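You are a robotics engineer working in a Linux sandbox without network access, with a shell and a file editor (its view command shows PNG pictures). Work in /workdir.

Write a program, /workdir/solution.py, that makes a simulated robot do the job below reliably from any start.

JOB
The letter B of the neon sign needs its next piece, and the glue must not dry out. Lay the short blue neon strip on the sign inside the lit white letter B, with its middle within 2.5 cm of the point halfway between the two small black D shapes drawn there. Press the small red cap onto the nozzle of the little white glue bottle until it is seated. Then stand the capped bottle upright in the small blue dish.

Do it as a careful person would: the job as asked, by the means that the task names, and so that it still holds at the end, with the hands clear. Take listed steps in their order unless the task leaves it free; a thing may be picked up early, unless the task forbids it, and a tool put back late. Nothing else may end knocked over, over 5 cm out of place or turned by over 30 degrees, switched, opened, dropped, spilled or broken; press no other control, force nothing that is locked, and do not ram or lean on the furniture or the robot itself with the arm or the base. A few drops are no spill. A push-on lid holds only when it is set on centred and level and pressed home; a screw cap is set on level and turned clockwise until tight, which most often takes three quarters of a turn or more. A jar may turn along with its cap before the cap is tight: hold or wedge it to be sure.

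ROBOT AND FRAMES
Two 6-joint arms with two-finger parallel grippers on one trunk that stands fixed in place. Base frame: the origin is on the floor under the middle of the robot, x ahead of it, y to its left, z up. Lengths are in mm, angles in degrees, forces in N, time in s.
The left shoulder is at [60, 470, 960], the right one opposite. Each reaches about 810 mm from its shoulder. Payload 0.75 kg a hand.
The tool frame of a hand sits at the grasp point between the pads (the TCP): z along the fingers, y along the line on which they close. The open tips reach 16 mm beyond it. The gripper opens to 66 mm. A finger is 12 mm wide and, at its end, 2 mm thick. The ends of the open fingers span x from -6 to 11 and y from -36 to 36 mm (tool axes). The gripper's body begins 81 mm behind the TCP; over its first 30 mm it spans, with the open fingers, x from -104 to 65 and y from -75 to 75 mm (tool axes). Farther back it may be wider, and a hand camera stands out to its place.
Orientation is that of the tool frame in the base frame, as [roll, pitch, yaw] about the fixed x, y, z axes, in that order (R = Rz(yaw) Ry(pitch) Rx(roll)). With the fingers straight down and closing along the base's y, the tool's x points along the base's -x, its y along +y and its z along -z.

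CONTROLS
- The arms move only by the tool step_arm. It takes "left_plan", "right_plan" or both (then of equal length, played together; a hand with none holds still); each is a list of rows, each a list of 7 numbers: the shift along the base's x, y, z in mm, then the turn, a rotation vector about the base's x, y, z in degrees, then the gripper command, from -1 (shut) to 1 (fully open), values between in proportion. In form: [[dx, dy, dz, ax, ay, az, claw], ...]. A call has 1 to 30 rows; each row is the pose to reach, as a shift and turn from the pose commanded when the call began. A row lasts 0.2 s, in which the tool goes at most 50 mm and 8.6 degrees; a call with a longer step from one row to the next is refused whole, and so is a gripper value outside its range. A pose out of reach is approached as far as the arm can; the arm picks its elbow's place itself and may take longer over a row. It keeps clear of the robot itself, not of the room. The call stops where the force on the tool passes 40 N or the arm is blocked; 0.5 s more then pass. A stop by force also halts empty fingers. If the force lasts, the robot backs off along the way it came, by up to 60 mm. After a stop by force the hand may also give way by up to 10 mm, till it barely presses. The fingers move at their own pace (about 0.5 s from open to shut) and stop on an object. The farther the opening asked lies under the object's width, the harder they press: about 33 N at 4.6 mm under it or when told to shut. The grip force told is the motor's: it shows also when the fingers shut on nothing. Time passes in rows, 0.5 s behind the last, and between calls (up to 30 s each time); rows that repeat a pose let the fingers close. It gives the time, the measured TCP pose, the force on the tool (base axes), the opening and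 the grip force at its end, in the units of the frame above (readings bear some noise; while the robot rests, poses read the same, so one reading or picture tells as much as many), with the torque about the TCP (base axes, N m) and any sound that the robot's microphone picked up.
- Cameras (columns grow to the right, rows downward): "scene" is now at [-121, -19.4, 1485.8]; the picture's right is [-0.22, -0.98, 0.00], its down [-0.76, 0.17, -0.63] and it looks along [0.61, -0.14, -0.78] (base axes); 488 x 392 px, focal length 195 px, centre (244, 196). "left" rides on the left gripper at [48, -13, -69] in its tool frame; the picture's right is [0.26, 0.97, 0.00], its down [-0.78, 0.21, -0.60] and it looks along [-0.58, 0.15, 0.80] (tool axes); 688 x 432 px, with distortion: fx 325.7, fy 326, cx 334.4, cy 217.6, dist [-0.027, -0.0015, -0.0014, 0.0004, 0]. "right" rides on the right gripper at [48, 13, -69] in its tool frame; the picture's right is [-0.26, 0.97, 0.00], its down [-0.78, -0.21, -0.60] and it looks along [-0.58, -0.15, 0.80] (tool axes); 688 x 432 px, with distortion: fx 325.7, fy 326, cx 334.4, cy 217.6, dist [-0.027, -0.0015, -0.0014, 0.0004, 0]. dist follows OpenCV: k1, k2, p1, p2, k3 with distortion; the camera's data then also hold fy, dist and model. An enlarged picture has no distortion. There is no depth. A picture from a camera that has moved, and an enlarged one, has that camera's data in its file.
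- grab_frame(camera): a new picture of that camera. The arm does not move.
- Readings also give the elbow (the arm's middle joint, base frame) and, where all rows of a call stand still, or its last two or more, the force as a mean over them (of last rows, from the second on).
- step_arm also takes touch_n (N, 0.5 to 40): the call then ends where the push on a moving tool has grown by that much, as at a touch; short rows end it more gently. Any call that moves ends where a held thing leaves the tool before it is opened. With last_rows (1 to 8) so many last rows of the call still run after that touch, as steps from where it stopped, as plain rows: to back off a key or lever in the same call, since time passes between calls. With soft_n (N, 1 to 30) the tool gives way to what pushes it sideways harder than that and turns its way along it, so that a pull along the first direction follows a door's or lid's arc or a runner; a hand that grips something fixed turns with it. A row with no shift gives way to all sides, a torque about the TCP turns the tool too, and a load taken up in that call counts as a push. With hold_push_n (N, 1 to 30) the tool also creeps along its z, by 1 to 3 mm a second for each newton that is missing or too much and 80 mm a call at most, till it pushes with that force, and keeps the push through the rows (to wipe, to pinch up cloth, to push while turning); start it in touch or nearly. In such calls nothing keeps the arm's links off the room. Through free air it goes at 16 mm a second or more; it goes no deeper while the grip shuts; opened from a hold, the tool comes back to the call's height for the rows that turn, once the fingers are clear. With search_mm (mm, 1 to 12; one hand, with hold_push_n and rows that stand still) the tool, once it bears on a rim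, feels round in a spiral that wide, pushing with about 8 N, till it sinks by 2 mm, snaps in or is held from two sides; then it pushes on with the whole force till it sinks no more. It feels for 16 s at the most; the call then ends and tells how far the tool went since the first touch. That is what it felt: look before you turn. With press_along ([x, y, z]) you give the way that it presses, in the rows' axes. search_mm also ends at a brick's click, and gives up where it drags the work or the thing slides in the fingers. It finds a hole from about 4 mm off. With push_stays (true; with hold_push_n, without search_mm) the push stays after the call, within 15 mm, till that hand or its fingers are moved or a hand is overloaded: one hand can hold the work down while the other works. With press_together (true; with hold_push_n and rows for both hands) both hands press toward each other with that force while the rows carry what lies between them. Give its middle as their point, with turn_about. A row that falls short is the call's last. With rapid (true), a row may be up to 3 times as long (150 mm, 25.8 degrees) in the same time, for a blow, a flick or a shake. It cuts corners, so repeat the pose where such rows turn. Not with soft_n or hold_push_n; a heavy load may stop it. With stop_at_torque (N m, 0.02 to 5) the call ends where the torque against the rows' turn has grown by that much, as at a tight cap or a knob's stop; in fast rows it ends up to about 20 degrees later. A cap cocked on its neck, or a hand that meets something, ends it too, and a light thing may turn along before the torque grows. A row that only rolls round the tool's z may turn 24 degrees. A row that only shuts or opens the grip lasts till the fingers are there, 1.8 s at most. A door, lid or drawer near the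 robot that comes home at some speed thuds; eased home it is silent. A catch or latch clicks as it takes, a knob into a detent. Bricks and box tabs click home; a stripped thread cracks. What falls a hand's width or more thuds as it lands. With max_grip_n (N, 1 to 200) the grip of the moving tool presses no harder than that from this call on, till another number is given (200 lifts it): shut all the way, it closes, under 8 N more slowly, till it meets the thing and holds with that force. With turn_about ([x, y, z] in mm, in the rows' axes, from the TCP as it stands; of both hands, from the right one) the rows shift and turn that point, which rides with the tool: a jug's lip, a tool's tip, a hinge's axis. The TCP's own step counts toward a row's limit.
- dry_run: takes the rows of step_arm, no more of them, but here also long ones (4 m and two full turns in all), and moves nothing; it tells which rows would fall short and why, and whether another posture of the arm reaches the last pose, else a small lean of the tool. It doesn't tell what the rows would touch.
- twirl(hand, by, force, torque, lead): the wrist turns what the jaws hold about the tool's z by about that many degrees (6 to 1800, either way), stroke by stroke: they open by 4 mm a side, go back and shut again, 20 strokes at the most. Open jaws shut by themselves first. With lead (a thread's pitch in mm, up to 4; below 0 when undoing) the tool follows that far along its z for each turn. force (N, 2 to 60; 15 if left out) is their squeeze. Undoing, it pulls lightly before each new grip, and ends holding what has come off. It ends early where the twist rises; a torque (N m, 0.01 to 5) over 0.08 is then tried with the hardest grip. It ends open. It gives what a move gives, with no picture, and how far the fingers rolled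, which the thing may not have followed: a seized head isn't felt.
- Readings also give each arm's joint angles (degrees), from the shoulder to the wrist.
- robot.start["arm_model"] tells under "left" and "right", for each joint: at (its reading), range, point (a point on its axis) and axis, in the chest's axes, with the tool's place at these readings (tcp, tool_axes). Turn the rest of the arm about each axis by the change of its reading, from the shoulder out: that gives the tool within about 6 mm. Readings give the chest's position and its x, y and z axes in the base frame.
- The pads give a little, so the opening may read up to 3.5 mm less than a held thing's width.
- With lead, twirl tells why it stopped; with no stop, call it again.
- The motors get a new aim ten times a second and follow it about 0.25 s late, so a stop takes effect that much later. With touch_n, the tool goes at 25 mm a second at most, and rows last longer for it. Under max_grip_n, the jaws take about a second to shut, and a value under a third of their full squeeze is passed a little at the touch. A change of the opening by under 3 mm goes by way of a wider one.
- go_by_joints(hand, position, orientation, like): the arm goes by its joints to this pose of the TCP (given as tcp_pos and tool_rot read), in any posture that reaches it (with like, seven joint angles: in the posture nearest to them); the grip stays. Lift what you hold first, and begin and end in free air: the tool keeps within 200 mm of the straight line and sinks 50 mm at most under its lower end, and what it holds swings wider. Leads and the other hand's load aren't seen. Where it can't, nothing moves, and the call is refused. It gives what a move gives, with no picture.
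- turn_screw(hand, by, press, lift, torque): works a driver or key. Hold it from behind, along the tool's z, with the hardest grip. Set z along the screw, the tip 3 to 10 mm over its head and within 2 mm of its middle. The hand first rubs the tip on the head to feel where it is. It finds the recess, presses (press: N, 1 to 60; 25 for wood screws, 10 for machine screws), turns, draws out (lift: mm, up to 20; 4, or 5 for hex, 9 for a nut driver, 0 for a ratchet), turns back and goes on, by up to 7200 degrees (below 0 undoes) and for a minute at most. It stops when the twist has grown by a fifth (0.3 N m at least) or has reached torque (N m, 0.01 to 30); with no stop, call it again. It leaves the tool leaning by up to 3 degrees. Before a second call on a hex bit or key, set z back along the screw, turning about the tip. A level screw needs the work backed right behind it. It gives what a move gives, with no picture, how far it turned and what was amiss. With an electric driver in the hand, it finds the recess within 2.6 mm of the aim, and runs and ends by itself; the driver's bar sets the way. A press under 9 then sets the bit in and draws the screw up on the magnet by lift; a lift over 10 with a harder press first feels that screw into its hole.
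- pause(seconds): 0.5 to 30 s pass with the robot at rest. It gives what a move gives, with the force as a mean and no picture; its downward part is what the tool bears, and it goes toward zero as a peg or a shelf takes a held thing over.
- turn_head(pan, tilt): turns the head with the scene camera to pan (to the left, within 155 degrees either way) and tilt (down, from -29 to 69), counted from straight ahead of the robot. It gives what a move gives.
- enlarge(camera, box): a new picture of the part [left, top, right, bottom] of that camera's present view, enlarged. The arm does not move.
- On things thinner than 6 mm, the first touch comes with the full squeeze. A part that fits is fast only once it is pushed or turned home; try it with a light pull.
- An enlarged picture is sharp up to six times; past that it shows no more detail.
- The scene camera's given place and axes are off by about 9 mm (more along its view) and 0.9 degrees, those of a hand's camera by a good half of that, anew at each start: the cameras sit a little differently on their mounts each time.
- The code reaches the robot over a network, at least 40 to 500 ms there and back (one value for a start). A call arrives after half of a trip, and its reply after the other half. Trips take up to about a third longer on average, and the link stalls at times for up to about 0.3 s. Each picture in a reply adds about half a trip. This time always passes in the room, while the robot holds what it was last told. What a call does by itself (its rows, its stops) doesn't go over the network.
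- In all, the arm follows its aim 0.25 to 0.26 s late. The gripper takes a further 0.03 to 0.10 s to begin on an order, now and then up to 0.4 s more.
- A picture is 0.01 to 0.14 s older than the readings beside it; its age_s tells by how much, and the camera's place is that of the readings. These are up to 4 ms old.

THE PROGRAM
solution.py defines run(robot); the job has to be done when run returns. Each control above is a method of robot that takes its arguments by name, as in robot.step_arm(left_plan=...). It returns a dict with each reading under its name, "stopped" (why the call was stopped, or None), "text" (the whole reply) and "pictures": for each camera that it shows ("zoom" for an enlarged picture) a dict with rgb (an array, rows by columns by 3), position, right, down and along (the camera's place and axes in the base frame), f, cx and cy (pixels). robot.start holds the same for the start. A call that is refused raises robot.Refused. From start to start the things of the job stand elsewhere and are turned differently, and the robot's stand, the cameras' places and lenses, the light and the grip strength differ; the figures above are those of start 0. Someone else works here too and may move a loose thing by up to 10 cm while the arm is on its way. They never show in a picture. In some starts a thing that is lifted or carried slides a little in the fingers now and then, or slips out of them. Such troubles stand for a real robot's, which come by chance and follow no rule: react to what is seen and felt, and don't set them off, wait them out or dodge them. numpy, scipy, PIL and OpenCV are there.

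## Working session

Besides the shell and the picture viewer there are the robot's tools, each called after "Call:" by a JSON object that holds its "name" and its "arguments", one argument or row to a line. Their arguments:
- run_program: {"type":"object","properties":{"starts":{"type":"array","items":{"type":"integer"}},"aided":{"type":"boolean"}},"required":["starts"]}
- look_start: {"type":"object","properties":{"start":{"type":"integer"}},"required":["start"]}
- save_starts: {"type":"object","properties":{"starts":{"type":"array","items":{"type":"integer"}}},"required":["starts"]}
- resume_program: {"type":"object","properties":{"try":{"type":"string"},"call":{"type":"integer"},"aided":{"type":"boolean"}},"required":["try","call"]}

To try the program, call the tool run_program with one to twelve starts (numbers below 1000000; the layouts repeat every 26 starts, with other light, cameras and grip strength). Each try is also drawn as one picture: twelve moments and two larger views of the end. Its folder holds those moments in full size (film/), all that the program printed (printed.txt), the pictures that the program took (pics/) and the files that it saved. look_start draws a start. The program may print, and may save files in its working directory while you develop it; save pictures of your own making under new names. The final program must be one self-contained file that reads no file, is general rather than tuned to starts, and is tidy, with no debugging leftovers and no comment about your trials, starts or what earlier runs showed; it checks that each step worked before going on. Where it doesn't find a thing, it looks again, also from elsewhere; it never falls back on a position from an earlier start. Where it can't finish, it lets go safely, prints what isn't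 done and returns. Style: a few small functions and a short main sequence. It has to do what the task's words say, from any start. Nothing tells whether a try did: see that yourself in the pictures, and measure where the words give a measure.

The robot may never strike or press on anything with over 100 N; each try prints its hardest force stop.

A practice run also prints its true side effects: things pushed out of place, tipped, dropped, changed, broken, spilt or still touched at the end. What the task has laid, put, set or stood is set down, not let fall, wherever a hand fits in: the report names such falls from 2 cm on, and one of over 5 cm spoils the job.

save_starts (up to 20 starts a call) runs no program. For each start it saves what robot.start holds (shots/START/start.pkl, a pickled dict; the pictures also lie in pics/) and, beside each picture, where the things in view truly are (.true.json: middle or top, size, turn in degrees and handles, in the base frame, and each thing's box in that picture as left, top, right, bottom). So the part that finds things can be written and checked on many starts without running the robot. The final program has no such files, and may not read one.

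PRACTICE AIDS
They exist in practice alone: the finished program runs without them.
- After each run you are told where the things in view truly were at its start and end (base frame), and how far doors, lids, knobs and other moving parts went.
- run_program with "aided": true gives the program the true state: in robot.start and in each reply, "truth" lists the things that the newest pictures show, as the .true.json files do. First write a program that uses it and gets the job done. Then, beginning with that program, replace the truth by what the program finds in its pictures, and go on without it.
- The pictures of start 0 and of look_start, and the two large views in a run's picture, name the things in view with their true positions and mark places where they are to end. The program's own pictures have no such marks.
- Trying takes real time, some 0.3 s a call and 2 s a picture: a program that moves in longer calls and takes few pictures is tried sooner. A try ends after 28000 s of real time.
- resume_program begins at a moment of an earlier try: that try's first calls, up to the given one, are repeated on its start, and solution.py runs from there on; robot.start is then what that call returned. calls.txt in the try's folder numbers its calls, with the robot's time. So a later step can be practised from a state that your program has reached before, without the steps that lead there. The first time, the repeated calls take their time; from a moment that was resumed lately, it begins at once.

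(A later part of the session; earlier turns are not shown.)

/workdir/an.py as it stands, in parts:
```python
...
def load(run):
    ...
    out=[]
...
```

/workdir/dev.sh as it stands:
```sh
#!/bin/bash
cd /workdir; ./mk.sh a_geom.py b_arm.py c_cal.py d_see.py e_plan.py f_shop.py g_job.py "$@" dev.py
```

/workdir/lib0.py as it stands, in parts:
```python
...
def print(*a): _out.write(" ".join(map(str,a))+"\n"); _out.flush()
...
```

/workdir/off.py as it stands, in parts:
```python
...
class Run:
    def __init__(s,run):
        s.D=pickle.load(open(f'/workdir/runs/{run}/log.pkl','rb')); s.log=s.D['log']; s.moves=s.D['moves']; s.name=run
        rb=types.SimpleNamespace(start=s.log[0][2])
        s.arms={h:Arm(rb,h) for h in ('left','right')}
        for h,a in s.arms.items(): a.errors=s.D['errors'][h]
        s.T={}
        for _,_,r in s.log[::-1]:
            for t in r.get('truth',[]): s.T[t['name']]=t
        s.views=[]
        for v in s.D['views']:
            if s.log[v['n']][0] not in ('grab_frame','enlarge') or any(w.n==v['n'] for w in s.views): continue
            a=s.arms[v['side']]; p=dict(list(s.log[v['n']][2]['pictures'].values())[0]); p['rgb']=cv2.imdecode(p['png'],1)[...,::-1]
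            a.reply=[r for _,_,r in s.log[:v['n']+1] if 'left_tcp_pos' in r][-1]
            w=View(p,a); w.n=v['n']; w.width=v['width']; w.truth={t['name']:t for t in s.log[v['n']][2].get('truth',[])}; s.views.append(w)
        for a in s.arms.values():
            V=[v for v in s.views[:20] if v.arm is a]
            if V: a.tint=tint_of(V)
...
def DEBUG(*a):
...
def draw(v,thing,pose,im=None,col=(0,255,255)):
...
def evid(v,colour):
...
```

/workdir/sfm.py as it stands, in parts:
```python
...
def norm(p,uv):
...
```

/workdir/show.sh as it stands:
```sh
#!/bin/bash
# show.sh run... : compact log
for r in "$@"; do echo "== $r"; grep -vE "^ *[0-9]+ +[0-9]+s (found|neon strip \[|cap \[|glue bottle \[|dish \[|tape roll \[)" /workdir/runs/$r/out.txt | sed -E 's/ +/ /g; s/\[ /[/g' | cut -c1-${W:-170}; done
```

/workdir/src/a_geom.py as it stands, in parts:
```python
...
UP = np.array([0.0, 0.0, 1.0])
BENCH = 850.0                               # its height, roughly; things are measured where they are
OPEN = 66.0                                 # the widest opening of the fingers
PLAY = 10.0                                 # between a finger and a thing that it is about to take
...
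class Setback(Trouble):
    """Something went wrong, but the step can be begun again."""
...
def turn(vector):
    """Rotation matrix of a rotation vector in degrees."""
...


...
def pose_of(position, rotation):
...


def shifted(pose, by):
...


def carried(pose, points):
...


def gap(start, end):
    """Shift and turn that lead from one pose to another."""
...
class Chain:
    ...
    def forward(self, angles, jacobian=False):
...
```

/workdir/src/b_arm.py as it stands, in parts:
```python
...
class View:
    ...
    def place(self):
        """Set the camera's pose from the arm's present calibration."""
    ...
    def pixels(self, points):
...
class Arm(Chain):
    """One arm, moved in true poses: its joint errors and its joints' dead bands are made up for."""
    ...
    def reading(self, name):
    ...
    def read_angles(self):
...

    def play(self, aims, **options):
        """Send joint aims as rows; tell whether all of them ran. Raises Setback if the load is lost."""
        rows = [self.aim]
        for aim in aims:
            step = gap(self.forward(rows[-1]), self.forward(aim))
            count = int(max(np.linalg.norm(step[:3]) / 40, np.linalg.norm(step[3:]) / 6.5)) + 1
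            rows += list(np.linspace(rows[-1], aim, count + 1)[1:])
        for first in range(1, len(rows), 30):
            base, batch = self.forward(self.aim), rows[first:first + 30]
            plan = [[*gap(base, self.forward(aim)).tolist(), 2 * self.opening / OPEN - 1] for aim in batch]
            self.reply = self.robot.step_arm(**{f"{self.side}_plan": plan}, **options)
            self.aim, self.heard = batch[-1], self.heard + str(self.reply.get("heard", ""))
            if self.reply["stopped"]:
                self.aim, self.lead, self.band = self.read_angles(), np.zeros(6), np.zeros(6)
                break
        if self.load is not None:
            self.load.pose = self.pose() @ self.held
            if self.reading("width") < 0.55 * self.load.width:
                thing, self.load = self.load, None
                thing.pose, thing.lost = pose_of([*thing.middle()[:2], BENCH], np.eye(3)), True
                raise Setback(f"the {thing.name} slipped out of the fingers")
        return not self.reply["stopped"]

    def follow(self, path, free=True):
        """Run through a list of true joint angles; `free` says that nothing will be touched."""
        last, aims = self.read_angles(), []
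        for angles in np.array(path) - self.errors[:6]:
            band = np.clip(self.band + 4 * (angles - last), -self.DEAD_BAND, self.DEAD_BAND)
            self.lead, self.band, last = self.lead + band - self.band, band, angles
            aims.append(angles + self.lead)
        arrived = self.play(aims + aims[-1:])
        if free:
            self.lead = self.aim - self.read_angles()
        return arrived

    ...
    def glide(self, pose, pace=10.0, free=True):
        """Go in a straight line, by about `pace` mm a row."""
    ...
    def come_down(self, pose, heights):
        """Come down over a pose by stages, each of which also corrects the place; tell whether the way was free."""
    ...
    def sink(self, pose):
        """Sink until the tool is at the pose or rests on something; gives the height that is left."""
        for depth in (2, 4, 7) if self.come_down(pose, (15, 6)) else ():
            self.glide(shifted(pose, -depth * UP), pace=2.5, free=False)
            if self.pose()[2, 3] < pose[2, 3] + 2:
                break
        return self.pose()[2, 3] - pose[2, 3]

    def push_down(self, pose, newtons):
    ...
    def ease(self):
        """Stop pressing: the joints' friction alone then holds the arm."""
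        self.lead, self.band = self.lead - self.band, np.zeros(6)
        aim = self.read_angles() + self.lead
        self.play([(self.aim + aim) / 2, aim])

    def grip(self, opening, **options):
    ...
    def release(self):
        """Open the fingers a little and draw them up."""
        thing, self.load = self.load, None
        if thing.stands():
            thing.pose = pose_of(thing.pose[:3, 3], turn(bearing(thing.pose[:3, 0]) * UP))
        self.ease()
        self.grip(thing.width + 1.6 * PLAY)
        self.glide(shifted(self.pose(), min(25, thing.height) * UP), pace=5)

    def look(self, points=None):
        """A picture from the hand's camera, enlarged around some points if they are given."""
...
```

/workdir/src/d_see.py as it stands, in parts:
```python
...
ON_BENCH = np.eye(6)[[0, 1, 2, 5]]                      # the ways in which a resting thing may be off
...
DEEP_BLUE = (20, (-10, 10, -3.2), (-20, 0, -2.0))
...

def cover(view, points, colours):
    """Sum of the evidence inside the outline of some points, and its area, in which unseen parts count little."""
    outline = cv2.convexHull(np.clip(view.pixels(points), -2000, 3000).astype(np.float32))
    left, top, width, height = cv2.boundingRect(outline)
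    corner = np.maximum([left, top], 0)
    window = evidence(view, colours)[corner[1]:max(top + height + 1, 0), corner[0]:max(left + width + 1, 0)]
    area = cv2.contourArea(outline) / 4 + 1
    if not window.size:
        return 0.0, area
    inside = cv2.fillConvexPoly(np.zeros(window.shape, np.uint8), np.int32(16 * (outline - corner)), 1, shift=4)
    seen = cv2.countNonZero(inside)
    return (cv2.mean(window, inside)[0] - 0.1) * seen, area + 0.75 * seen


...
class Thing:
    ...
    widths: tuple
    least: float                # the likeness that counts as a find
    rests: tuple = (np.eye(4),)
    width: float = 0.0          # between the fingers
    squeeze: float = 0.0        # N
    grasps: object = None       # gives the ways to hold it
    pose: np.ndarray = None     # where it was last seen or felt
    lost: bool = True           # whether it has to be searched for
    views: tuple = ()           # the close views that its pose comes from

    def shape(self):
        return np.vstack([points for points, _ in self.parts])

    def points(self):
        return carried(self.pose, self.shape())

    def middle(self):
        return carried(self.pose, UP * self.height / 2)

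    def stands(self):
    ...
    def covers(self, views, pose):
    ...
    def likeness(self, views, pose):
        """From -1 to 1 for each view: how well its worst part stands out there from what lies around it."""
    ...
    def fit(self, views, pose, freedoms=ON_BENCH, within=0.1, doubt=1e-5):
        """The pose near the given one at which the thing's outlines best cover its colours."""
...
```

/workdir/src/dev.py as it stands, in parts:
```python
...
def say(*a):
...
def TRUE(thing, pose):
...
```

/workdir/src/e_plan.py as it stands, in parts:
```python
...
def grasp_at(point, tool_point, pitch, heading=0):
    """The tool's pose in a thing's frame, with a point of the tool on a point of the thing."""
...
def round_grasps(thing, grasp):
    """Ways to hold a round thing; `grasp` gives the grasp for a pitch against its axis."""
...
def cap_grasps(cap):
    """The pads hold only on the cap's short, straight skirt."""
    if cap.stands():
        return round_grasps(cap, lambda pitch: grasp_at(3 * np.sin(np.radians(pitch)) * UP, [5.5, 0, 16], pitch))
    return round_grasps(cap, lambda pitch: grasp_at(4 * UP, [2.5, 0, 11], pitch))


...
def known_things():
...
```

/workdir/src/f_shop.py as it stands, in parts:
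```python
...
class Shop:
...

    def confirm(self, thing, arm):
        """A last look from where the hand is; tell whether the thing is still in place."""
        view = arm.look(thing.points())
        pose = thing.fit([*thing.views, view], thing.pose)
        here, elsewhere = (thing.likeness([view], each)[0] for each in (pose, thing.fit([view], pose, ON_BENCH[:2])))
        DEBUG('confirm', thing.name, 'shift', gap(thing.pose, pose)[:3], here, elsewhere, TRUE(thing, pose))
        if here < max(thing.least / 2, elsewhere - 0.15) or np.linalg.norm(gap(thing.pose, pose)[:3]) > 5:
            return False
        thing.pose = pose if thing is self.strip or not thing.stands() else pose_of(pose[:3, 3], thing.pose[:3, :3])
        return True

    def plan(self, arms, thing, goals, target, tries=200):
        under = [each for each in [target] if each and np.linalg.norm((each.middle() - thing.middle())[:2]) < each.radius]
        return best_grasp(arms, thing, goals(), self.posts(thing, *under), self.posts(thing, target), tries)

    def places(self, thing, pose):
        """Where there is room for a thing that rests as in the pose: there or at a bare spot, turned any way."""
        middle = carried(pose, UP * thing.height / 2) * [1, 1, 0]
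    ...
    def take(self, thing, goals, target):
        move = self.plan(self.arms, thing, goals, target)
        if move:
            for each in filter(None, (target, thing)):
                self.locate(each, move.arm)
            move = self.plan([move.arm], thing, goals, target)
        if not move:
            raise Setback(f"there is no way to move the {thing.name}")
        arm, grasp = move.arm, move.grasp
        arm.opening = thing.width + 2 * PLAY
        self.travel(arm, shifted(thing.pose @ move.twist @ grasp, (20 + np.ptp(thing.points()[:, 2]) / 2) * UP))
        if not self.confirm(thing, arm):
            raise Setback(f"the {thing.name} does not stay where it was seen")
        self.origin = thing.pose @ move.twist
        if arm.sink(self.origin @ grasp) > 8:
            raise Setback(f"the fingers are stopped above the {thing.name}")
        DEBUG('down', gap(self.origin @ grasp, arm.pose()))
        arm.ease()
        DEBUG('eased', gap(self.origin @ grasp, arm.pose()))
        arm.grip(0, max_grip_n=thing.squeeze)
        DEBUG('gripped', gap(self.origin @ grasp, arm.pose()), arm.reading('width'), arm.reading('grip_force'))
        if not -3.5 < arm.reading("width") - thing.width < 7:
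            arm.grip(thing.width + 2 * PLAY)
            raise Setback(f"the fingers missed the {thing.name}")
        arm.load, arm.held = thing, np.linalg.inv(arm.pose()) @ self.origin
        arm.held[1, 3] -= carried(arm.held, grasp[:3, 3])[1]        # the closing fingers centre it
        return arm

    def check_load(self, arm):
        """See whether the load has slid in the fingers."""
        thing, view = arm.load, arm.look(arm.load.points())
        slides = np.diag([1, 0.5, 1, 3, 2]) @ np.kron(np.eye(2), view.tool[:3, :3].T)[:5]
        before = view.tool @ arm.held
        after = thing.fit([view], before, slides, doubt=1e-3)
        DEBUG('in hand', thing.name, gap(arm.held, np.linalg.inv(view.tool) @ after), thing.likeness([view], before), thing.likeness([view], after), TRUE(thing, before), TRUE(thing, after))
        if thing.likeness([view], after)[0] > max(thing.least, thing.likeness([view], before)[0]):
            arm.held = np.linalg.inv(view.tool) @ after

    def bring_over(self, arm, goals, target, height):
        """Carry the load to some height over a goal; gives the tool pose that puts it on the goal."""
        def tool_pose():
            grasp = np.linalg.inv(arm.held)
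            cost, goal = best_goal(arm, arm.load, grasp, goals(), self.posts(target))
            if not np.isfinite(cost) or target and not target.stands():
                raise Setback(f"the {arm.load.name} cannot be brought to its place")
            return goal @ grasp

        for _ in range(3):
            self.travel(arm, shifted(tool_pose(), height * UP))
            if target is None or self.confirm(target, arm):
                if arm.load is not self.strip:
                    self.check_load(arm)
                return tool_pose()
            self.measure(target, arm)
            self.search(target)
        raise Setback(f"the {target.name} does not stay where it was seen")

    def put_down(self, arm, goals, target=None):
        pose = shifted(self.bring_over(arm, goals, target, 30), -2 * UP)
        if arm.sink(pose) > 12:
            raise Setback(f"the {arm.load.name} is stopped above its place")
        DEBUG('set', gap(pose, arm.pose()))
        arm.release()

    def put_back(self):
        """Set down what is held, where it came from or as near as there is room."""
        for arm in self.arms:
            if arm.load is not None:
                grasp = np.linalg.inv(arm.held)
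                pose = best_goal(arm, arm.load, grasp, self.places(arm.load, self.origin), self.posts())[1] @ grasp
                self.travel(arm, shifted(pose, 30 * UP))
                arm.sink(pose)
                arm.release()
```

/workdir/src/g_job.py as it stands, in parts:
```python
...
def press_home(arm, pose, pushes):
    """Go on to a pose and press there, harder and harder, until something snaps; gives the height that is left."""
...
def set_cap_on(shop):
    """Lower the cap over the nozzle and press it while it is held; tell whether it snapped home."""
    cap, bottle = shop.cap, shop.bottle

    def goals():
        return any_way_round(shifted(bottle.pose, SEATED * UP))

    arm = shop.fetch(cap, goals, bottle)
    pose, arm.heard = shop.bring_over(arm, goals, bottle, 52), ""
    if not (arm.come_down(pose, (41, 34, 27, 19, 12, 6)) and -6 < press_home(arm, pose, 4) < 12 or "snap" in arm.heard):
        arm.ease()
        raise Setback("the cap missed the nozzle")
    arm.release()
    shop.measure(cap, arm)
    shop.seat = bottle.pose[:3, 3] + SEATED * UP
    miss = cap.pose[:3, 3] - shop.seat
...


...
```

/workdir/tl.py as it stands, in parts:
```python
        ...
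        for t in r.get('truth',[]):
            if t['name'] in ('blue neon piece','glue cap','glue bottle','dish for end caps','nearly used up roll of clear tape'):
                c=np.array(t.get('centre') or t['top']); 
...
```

```bash
cd /workdir && W=170 ./show.sh 020_start17 | awk '$1>=411 && $1<=490 || /FORCE|STOP/' | cut -c1-150; cat > t.py <<'EOF'
from off import *
R=Run('020_start17'); T=known_things(); dish=T[3]; ims=[]
for n in (135,443,444,445,446,447,448,449,450,451,452):
    for v in R.views:
        if v.n==n:
            W=[w for w in R.views if w.n<=120][-2:]
            p=dish.fit(W,pose_of([383,188.6,851.2],turn([0,0,-24])))
            q=dish.fit([v],p,ON_BENCH[:2]); print(n,gap(p,q))
            im=draw(v,dish,p); draw(v,dish,q,im,(0,0,255)); cv2.putText(im,str(n),(10,30),0,1,(0,255,0),2); ims+= [im, evid(v,DEEP_BLUE)]
cv2.imwrite('v/a.png',np.vstack([np.hstack([cv2.resize(i,(520,326)) for i in ims[k:k+2]]) for k in range(0,min(len(ims),8),2)]))
for n in range(436,465):
    name,kw,r=R.log[n]; t={x['name']:x for x in r.get('truth',[])}
    print(n,name,r.get('left_tcp_pos'),r.get('left_width'),t.get('dish for end caps',{}).get('top'),t.get('glue bottle',{}).get('centre'),t.get('glue bottle',{}).get('tilt'))
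EOF
python3 t.py
```

```text
411 804s measure dish left [383.33 188.49 850.94] shift [0.14 -0.17 0.1 0. 0. 0.08] [0.76 0.89] vs true [-0.7 5.5 0.9] tilt None/0
411 804s SETBACK the dish does not stay where it was seen
421 822s bottle miss [-30.5 96.03 -2.31]
421 822s move glue bottle left cost 0.0 pitch 0.0 0.0 slack 95.03 156.5 [51. 33. 76. 0. 71. 2.] [41. 21. 95. 0. 64. 1.]
421 822s move glue bottle left cost 0.0 pitch 0.0 0.0 slack 95.03 156.5 [51. 33. 76. 0. 71. 2.] [41. 21. 95. 0. 64. 1.]
427 836s measure dish left [383.03 188.54 850.96] shift [-0.3 0.05 0.02 0. 0. -0.18] [0.84 0.89] vs true [-1. 5.5 1. ] tilt None/0
432 848s measure glue bottle left [373.37 89.54 849.16] shift [-0.19 1.32 0.53 0. 0. 2.14] [0.77 0.79] vs true [1.4 5.5 -0.8] tilt 0/0
432 848s move glue bottle left cost 0.0 pitch 0.0 0.0 slack 96.02 156.75 [51. 33. 77. 0. 71. 4.] [41. 21. 95. 0. 64. 1.]
435 852s confirm glue bottle shift [-0.03 -0. -0.16] 0.82 0.81 vs true [1.3 5.5 -1. ] tilt 0/0
438 859s down [-0.42 0.24 -2.42 0.46 0.35 -0.17]
439 860s eased [-1.31 1.14 -2.6 0.68 0.56 -0.16]
440 862s gripped [-1.21 1.04 -2.2 0.68 0.55 -0.16] 29.8 15.0
443 867s confirm dish shift [0.38 0.49 -0.54] -0.39 0.77 vs true [-7.6 -45. 0.4] tilt None/0
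448 877s measure dish left [389.9 240.16 850.94] shift [6.87 51.62 -0.02 0. 0. 2.53] [0.6 0.82] vs true [-1.1 5.2 0.9] tilt None/0
451 882s confirm dish shift [0.3 0.09 -0.36] 0.36 0.36 vs true [-0.8 6.3 0.6] tilt None/0
452 882s in hand glue bottle [1.36 -0.38 3.46 6.4 -9.93 -0. ] [-0.71] [-0.03] vs true [-3.4 6.6 34.6] tilt 0/1 vs true [-8.5 14.2 30.2] tilt 0/12
 FORCE 453 [2.9, -2.1, 33.6]
 STOPPED 454 stopped in row 4 (left hand): the force on the tool passed its limit at 44 N (the readings are from after the stop); the commanded pose i
 FORCE 455 [2.0, -0.9, 34.1]
455 888s SETBACK the glue bottle is stopped above its place
 STOPPED 457 stopped in row 3 (left hand): the force on the tool passed its limit at 40 N (the readings are from after the stop); the commanded pose i
 FORCE 458 [12.9, -5.1, 31.6]
 STOPPED 459 stopped in row 5 (left hand): the force on the tool passed its limit at 40 N (the readings are from after the stop); the commanded pose i
 FORCE 460 [11.8, -5.5, 31.8]
463 904s bottle miss [-48.52 139.43 34.64]
463 904s move glue bottle left cost 0.01 pitch 0.0 0.0 slack 80.8 181.92 [49. 32. 71. 0. 77. 3.] [35. 16. 102. 0. 61. 5.]
463 904s move glue bottle left cost 0.01 pitch 0.0 0.0 slack 80.8 181.92 [49. 32. 71. 0. 77. 3.] [35. 16. 102. 0. 61. 5.]
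469 918s measure dish left [364.82 116.18 851.83] shift [-25.38 -124.08 1.25 0. 0. -9.13] [0.41 0.19] vs true [-0.2 6.2 1.8] tilt None/0
483 950s measure dish left [364.76 115.78 850.15] shift [-0.66 0.86 -0.05 0. 0. 0.39] [0.65 0.59] vs true [-0.2 5.8 0.1] tilt None/0
483 950s SETBACK the dish does not stay where it was seen
483 950s bottle miss [29.84 -9.55 35.08]
483 950s move glue bottle left cost 0.0 pitch 0.0 0.0 slack 80.8 119.59 [49. 32. 71. 0. 77. 3.] [49. 27. 84. 0. 68. -1.]
483 950s move glue bottle left cost 0.0 pitch 0.0 0.0 slack 80.8 119.59 [49. 32. 71. 0. 77. 3.] [49. 27. 84. 0. 68. -1.]
488 963s measure dish left [364.98 115.77 850.1 ] shift [0.22 -0.02 -0.04 0. 0. -0. ] [0.65 0.59] vs true [-0. 5.8 0.1] tilt None/0
135 [-36.45  16.06   0.     0.     0.     0.  ]
443 [ 6.67 50.54  0.    0.    0.    0.  ]
446 [ 7.6  52.13  0.    0.    0.    0.  ]
448 [ 6.51 51.41  0.    0.    0.    0.  ]
451 [ 60.26 -44.55   0.     0.     0.     0.  ]
452 [ 60.68 -45.45   0.     0.     0.     0.  ]
436 step_arm [372.6, 80.9, 898.4] 50.8 [384.0, 183.0, 854.0] [372.0, 84.0, 890.0] 0
437 step_arm [372.5, 81.1, 888.5] 50.8 [384.0, 183.0, 854.0] [372.0, 84.0, 890.0] 0
438 step_arm [372.3, 81.4, 880.1] 50.8 [384.0, 183.0, 854.0] [372.0, 84.0, 890.0] 0
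439 step_arm [371.4, 82.3, 879.9] 50.8 [384.0, 183.0, 854.0] [372.0, 84.0, 890.0] 0
440 step_arm [371.5, 82.2, 880.3] 29.8 [384.0, 183.0, 854.0] [373.0, 85.0, 890.0] 0
441 step_arm [372.3, 81.0, 918.8] 18.5 [384.0, 183.0, 854.0] [376.0, 81.0, 892.0] 0
442 step_arm [383.4, 181.3, 917.3] 18.5 [391.0, 234.0, 854.0] [386.0, 182.0, 890.0] 0
443 enlarge None None [391.0, 234.0, 854.0] [386.0, 182.0, 890.0] 0
444 step_arm [382.7, 182.1, 965.1] 18.5 [391.0, 235.0, 854.0] [386.0, 183.0, 938.0] 0
445 step_arm [396.2, 264.2, 972.9] 18.5 [391.0, 235.0, 854.0] [407.0, 255.0, 947.0] 27
446 enlarge None None [391.0, 235.0, 854.0] [407.0, 255.0, 947.0] 27
447 step_arm [301.0, 161.0, 964.0] 18.5 [391.0, 235.0, 854.0] [313.0, 153.0, 940.0] 26
448 enlarge None None [391.0, 235.0, 854.0] [313.0, 153.0, 940.0] 26
449 step_arm [391.0, 232.6, 962.4] 18.5 [391.0, 235.0, 854.0] [394.0, 234.0, 935.0] 0
450 step_arm [391.2, 233.2, 920.0] 18.5 [391.0, 235.0, 854.0] [394.0, 234.0, 894.0] 0
451 enlarge None None [391.0, 234.0, 854.0] [394.0, 234.0, 894.0] 0
452 enlarge None None [391.0, 234.0, 854.0] [394.0, 234.0, 894.0] 0
453 step_arm [393.8, 231.4, 917.0] 18.5 [392.0, 234.0, 854.0] [396.0, 232.0, 894.0] 1
454 step_arm [394.1, 230.7, 917.8] 18.5 [393.0, 233.0, 854.0] [397.0, 231.0, 894.0] 1
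455 step_arm [395.9, 229.9, 916.8] 18.2 [393.0, 233.0, 854.0] [398.0, 231.0, 894.0] 1
456 step_arm [383.3, 93.1, 917.0] 18.5 [380.0, 120.0, 854.0] [386.0, 95.0, 894.0] 2
457 step_arm [381.2, 89.3, 917.6] 18.5 [378.0, 115.0, 854.0] [385.0, 90.0, 894.0] 1
458 step_arm [382.9, 86.5, 917.0] 18.5 [378.0, 113.0, 854.0] [386.0, 88.0, 894.0] 2
459 step_arm [383.0, 86.5, 917.6] 18.5 [378.0, 113.0, 854.0] [386.0, 87.0, 894.0] 2
460 step_arm [382.9, 86.2, 916.6] 18.5 [378.0, 113.0, 854.0] [386.0, 87.0, 894.0] 1
461 step_arm [382.5, 86.4, 916.7] 18.5 [378.0, 113.0, 854.0] [386.0, 87.0, 894.0] 1
462 step_arm [373.7, 81.4, 903.4] 47.5 [375.0, 112.0, 854.0] [383.0, 88.0, 894.0] 0
463 step_arm [363.8, 78.0, 914.1] 47.5 [365.0, 110.0, 854.0] [373.0, 86.0, 894.0] 0
464 step_arm [364.9, 74.5, 995.3] 47.5 [365.0, 110.0, 854.0] [373.0, 86.0, 894.0] 0
```

View /workdir/v/a.png

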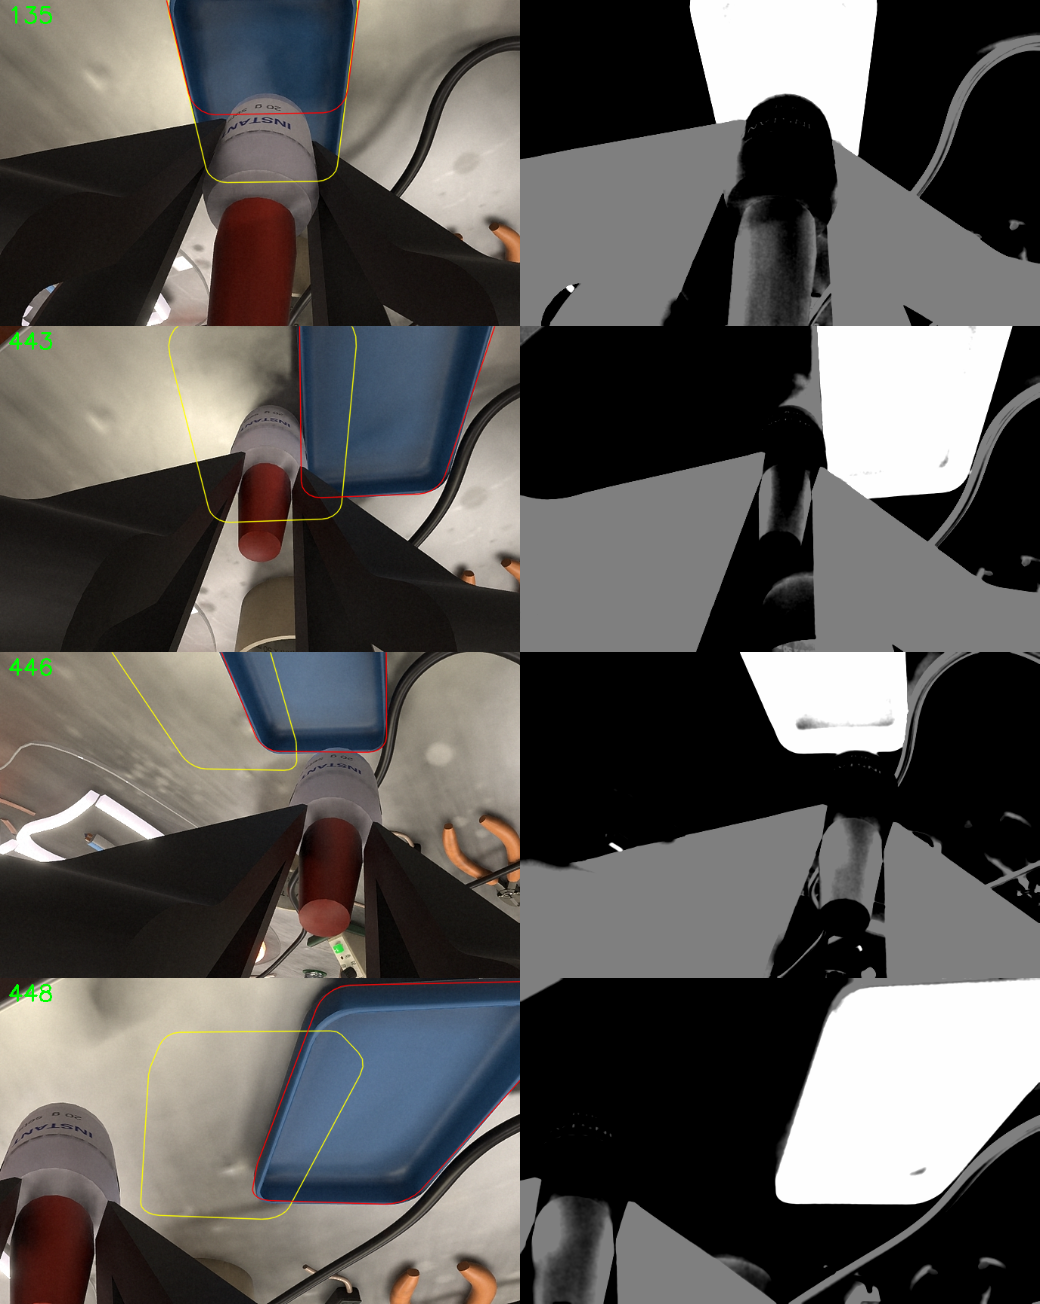

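```bash
cd /workdir && python3 - <<'EOF'
def sub(p, a, b):
    s=open(p).read(); assert s.count(a)==1, (p, a, s.count(a)); open(p,'w').write(s.replace(a,b))
p='src/b_arm.py'
s=open(p).read()
a=s.index('    def play('); b=s.index('    def follow(')
s=s[:a]+'''    def play(self, aims, **options):
        """Send joint aims as rows, few at a time when there is a load to watch; tell whether all of them ran."""
        rows, at_once = [self.aim], 30 if self.load is None else 4
        for aim in aims:
            step = gap(self.forward(rows[-1]), self.forward(aim))
            count = int(max(np.linalg.norm(step[:3]) / 40, np.linalg.norm(step[3:]) / 6.5)) + 1
            rows += list(np.linspace(rows[-1], aim, count + 1)[1:])
        for first in range(1, len(rows), at_once):
            base, batch, width = self.forward(self.aim), rows[first:first + at_once], self.reading("width")
            plan = [[*gap(base, self.forward(aim)).tolist(), 2 * self.opening / OPEN - 1] for aim in batch]
            self.reply = self.robot.step_arm(**{f"{self.side}_plan": plan}, **options)
            self.aim, self.heard = batch[-1], self.heard + str(self.reply.get("heard", ""))
            if self.reply["stopped"]:
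                self.aim, self.lead, self.band = self.read_angles(), np.zeros(6), np.zeros(6)
            if self.load is not None:
                self.feel_load(width)
            if self.reply["stopped"]:
                return False
        return True

    def feel_load(self, width_before):
        """Raises Setback if the fingers have closed further."""
        thing, width = self.load, self.reading("width")
        thing.pose = self.pose() @ self.held
        if width < 2:
            self.load, thing.pose, thing.lost = None, pose_of([*thing.middle()[:2], BENCH], np.eye(3)), True
            raise Setback(f"the {thing.name} slipped out of the fingers")
        if width < width_before - 3.5:
            raise Setback(f"the {thing.name} slid in the fingers")

'''+s[b:]
open(p,'w').write(s)
sub(p,'''        """Stop pressing: the joints' friction alone then holds the arm."""
        self.lead, self.band = self.lead - self.band, np.zeros(6)
''','''        """Stop pressing: the joints' friction alone then holds the arm."""
        self.lead, self.band = self.lead - self.band / 2, self.band / 2
''')
sub(p,'''        """Sink until the tool is at the pose or rests on something; gives the height that is left."""
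        for depth in (2, 4, 7) if self.come_down(pose, (15, 6)) else ():
            self.glide(shifted(pose, -depth * UP), pace=2.5, free=False)
            if self.pose()[2, 3] < pose[2, 3] + 2:
                break
        return self.pose()[2, 3] - pose[2, 3]
''','''        """Sink until the tool is at the pose or rests on something; gives how far it is off the pose."""
        for depth in (2, 4, 7) if self.come_down(pose, (15, 6)) else ():
            self.glide(shifted(pose, -depth * UP), pace=2.5, free=False)
            if self.pose()[2, 3] < pose[2, 3] + 2:
                break
        self.ease()
        return gap(pose, self.pose())[:3]
''')
sub(p,'''        self.ease()
        self.grip(thing.width + 1.6 * PLAY)
''','''        self.grip(thing.width + 1.6 * PLAY)
''')
p='src/f_shop.py'
s=open(p).read()
a=s.index('    def confirm('); b=s.index('    def plan(')
s=s[:a]+'''    def confirm(self, thing, arm):
        """A last look from where the hand is; tell whether the thing is still in place."""
        view = arm.look(thing.points())
        for points, _ in arm.load.parts if arm.load else ():        # what the load hides tells nothing
            cv2.fillConvexPoly(view.rgb, np.int32(outline_of(view, carried(arm.load.pose, points))), 0)
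        pose = thing.fit([*thing.views, view], thing.pose)
        here, elsewhere = (thing.covers([view], each)[..., 0].sum() for each in (pose, thing.fit([view], pose, ON_BENCH[:2])))
        DEBUG('confirm', thing.name, 'shift', gap(thing.pose, pose)[:3], thing.likeness([view], pose)[0], here / elsewhere, TRUE(thing, pose))
        if (thing.likeness([view], pose)[0] < thing.least / 2 or here < 0.72 * elsewhere
                or np.linalg.norm(gap(thing.pose, pose)[:3]) > 5):
            # If it has been measured at the same place since the last doubt, this view misleads.
            before, thing.doubted = thing.doubted, thing.middle()
            return before is not None and np.linalg.norm(thing.middle() - before) < 3
        thing.pose = pose if thing is self.strip or not thing.stands() else pose_of(pose[:3, 3], thing.pose[:3, :3])
        return True

'''+s[b:]
a=s.index('    def check_load('); b=s.index('    def bring_over(')
s=s[:a]+'''    def check_load(self, arm):
        """See how far the load has slid in the fingers; they hide too much of the strip for that."""
        thing = arm.load
        if thing is self.strip:
            return
        depths = np.arange(0, 0.6 * thing.height, 12)
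        view = arm.look(np.vstack([thing.points(), thing.points() - depths[-1] * UP]))
        slides = np.diag([1, 0.5, 1, 3, 2]) @ np.kron(np.eye(2), view.tool[:3, :3].T)[:5]
        poses = [thing.pose, *(thing.fit([view], shifted(thing.pose, -depth * UP), slides, doubt=1e-3) for depth in depths)]
        scores = [thing.likeness([view], pose)[0] - 0.003 * np.linalg.norm(gap(thing.pose, pose)) for pose in poses]
        DEBUG('in hand', thing.name, gap(thing.pose, poses[np.argmax(scores)]), np.array(scores), TRUE(thing, thing.pose), TRUE(thing, poses[np.argmax(scores)]))
        if max(scores) > thing.least / 2:
            thing.pose = poses[np.argmax(scores)]
            arm.held = np.linalg.inv(arm.pose()) @ thing.pose

'''+s[b:]
open(p,'w').write(s)
sub(p,'''        if arm.sink(self.origin @ grasp) > 8:
            raise Setback(f"the fingers are stopped above the {thing.name}")
        DEBUG('down', gap(self.origin @ grasp, arm.pose()))
        arm.ease()
        DEBUG('eased', gap(self.origin @ grasp, arm.pose()))
''','''        for _ in range(3):
            off = arm.sink(self.origin @ grasp)
            DEBUG('down', off)
            if off[2] > 8:
                raise Setback(f"the fingers are stopped above the {thing.name}")
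            if np.linalg.norm(off[:2]) < 2.5 and off[2] < 3.5:
                break
''')
sub(p,'''                if arm.load is not self.strip:
                    self.check_load(arm)
''','''                self.check_load(arm)
''')
sub(p,"if arm.sink(pose) > 12:","if arm.sink(pose)[2] > 12:")
sub(p,'''            if arm.load is not None:
                grasp = np.linalg.inv(arm.held)
''','''            if arm.load is not None:
                self.check_load(arm)
                grasp = np.linalg.inv(arm.held)
''')
p='src/d_see.py'
sub(p,'''def cover(view, points, colours):
    """Sum of the evidence inside the outline of some points, and its area, in which unseen parts count little."""
    outline = cv2.convexHull(np.clip(view.pixels(points), -2000, 3000).astype(np.float32))
''','''def outline_of(view, points):
    return cv2.convexHull(np.clip(view.pixels(points), -2000, 3000).astype(np.float32))


def cover(view, points, colours):
    """Sum of the evidence inside the outline of some points, and its area, in which unseen parts count little."""
    outline = outline_of(view, points)
''')
sub(p,'''    views: tuple = ()           # the close views that its pose comes from
''','''    views: tuple = ()           # the close views that its pose comes from
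    doubted: np.ndarray = None  # where it was thought to be when a look last failed to confirm that
''')
sub('src/e_plan.py','''        return round_grasps(cap, lambda pitch: grasp_at(3 * np.sin(np.radians(pitch)) * UP, [5.5, 0, 16], pitch))
''','''        return round_grasps(cap, lambda pitch: grasp_at(6.5 * UP, [2.5, 0, 16 - skirt_depth(pitch)], pitch))
''')
sub('src/e_plan.py','''    """The pads hold only on the cap's short, straight skirt."""
''','''    """The pads hold only on the cap's short, straight skirt, so the fingertips go right down to the bench."""
    def skirt_depth(pitch):
        return (6.5 - 6 * np.sin(np.radians(pitch))) / np.cos(np.radians(pitch))

''')
sub('src/g_job.py','''    if not (arm.come_down(pose, (41, 34, 27, 19, 12, 6)) and -6 < press_home(arm, pose, 4) < 12 or "snap" in arm.heard):
        arm.ease()
        raise Setback("the cap missed the nozzle")
''','''    went_on = arm.come_down(pose, (41, 34, 27, 19, 12, 6)) and -6 < press_home(arm, pose, 4) < 12
    arm.ease()
    if not went_on and "snap" not in arm.heard:
        raise Setback("the cap missed the nozzle")
''')
EOF
./dev.sh; cat > t.py <<'EOF'
from off import *
T=known_things(); cap=T[1]; cap.pose=np.eye(4)
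for tw,g,c in cap.grasps(cap)[:16:3]:
    print(np.round(np.degrees(np.arccos(-g[2,2]))), 'low corner z', carried(g,np.array([8.5,0,16]))[2].round(2), 'axis in tool at z=2,6', carried(np.linalg.inv(g),np.array([[0,0,2.],[0,0,6.]])).round(1).tolist())
EOF
python3 t.py; python3 tl.py $(ls runs | grep -E '^(014|015|019|020)') | grep -v '^==' | head -20
```

```text
0.0 low corner z 0.0 axis in tool at z=2,6 [[2.5, 0.0, 14.0], [2.5, 0.0, 10.0]]
9.0 low corner z 0.0 axis in tool at z=2,6 [[3.2, 0.0, 14.8], [2.6, 0.0, 10.9]]
18.0 low corner z 0.0 axis in tool at z=2,6 [[3.9, 0.0, 15.4], [2.7, 0.0, 11.6]]
27.0 low corner z 0.0 axis in tool at z=2,6 [[4.5, 0.0, 15.8], [2.7, 0.0, 12.2]]
36.0 low corner z 0.0 axis in tool at z=2,6 [[5.1, 0.0, 16.0], [2.8, 0.0, 12.7]]
45.0 low corner z 0.0 axis in tool at z=2,6 [[5.7, 0.0, 16.0], [2.9, 0.0, 13.2]]
442 step_arm dish for e [384. 183. 854.] -> [391. 234. 854.] tilt None tcp dist 83
456 step_arm dish for e [391. 234. 854.] -> [380. 120. 854.] tilt None tcp dist 69
458 step_arm dish for e [380. 120. 854.] -> [378. 113. 854.] tilt None tcp dist 69
463 step_arm dish for e [378. 113. 854.] -> [365. 110. 854.] tilt None tcp dist 68
```

```bash
cd /workdir && cat > src/x5.py <<'EOF'

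# ---- dev: drop each listed thing once, at a random point of its carry
DROP = ['neon strip', 'cap', 'glue bottle']
_play = Arm.play
_STATE = {}
def _dropping(self, aims, **options):
    if 'rng' not in _STATE:
        _STATE['rng'] = np.random.default_rng(int(abs(sum(self.robot.start['left_tcp_pos']) + 3 * sum(self.robot.start['right_tcp_pos'])) * 10))
    if self.load is not None and self.load.name in DROP:
        k = _STATE.setdefault(self.load.name, [int(_STATE['rng'].integers(1, 3)), 0, _STATE['rng'].uniform(.2, .9)])
        k[1] += 1
        if k[1] == k[0]:
            cut = max(1, int(len(aims) * k[2]))
            _play(self, aims[:cut], **options)
            say('INJECT drop', self.load.name, (self.pose() @ self.held)[:3, 3])
            self.robot.step_arm(**{f'{self.side}_plan': [[0, 0, 0, 0, 0, 0, 2 * (self.load.width + 12) / OPEN - 1]] * 3})
            aims = aims[cut:] or aims[-1:]
    return _play(self, aims, **options)
Arm.play = _dropping
EOF
./dev.sh x5.py
```

```text
(no output)
```

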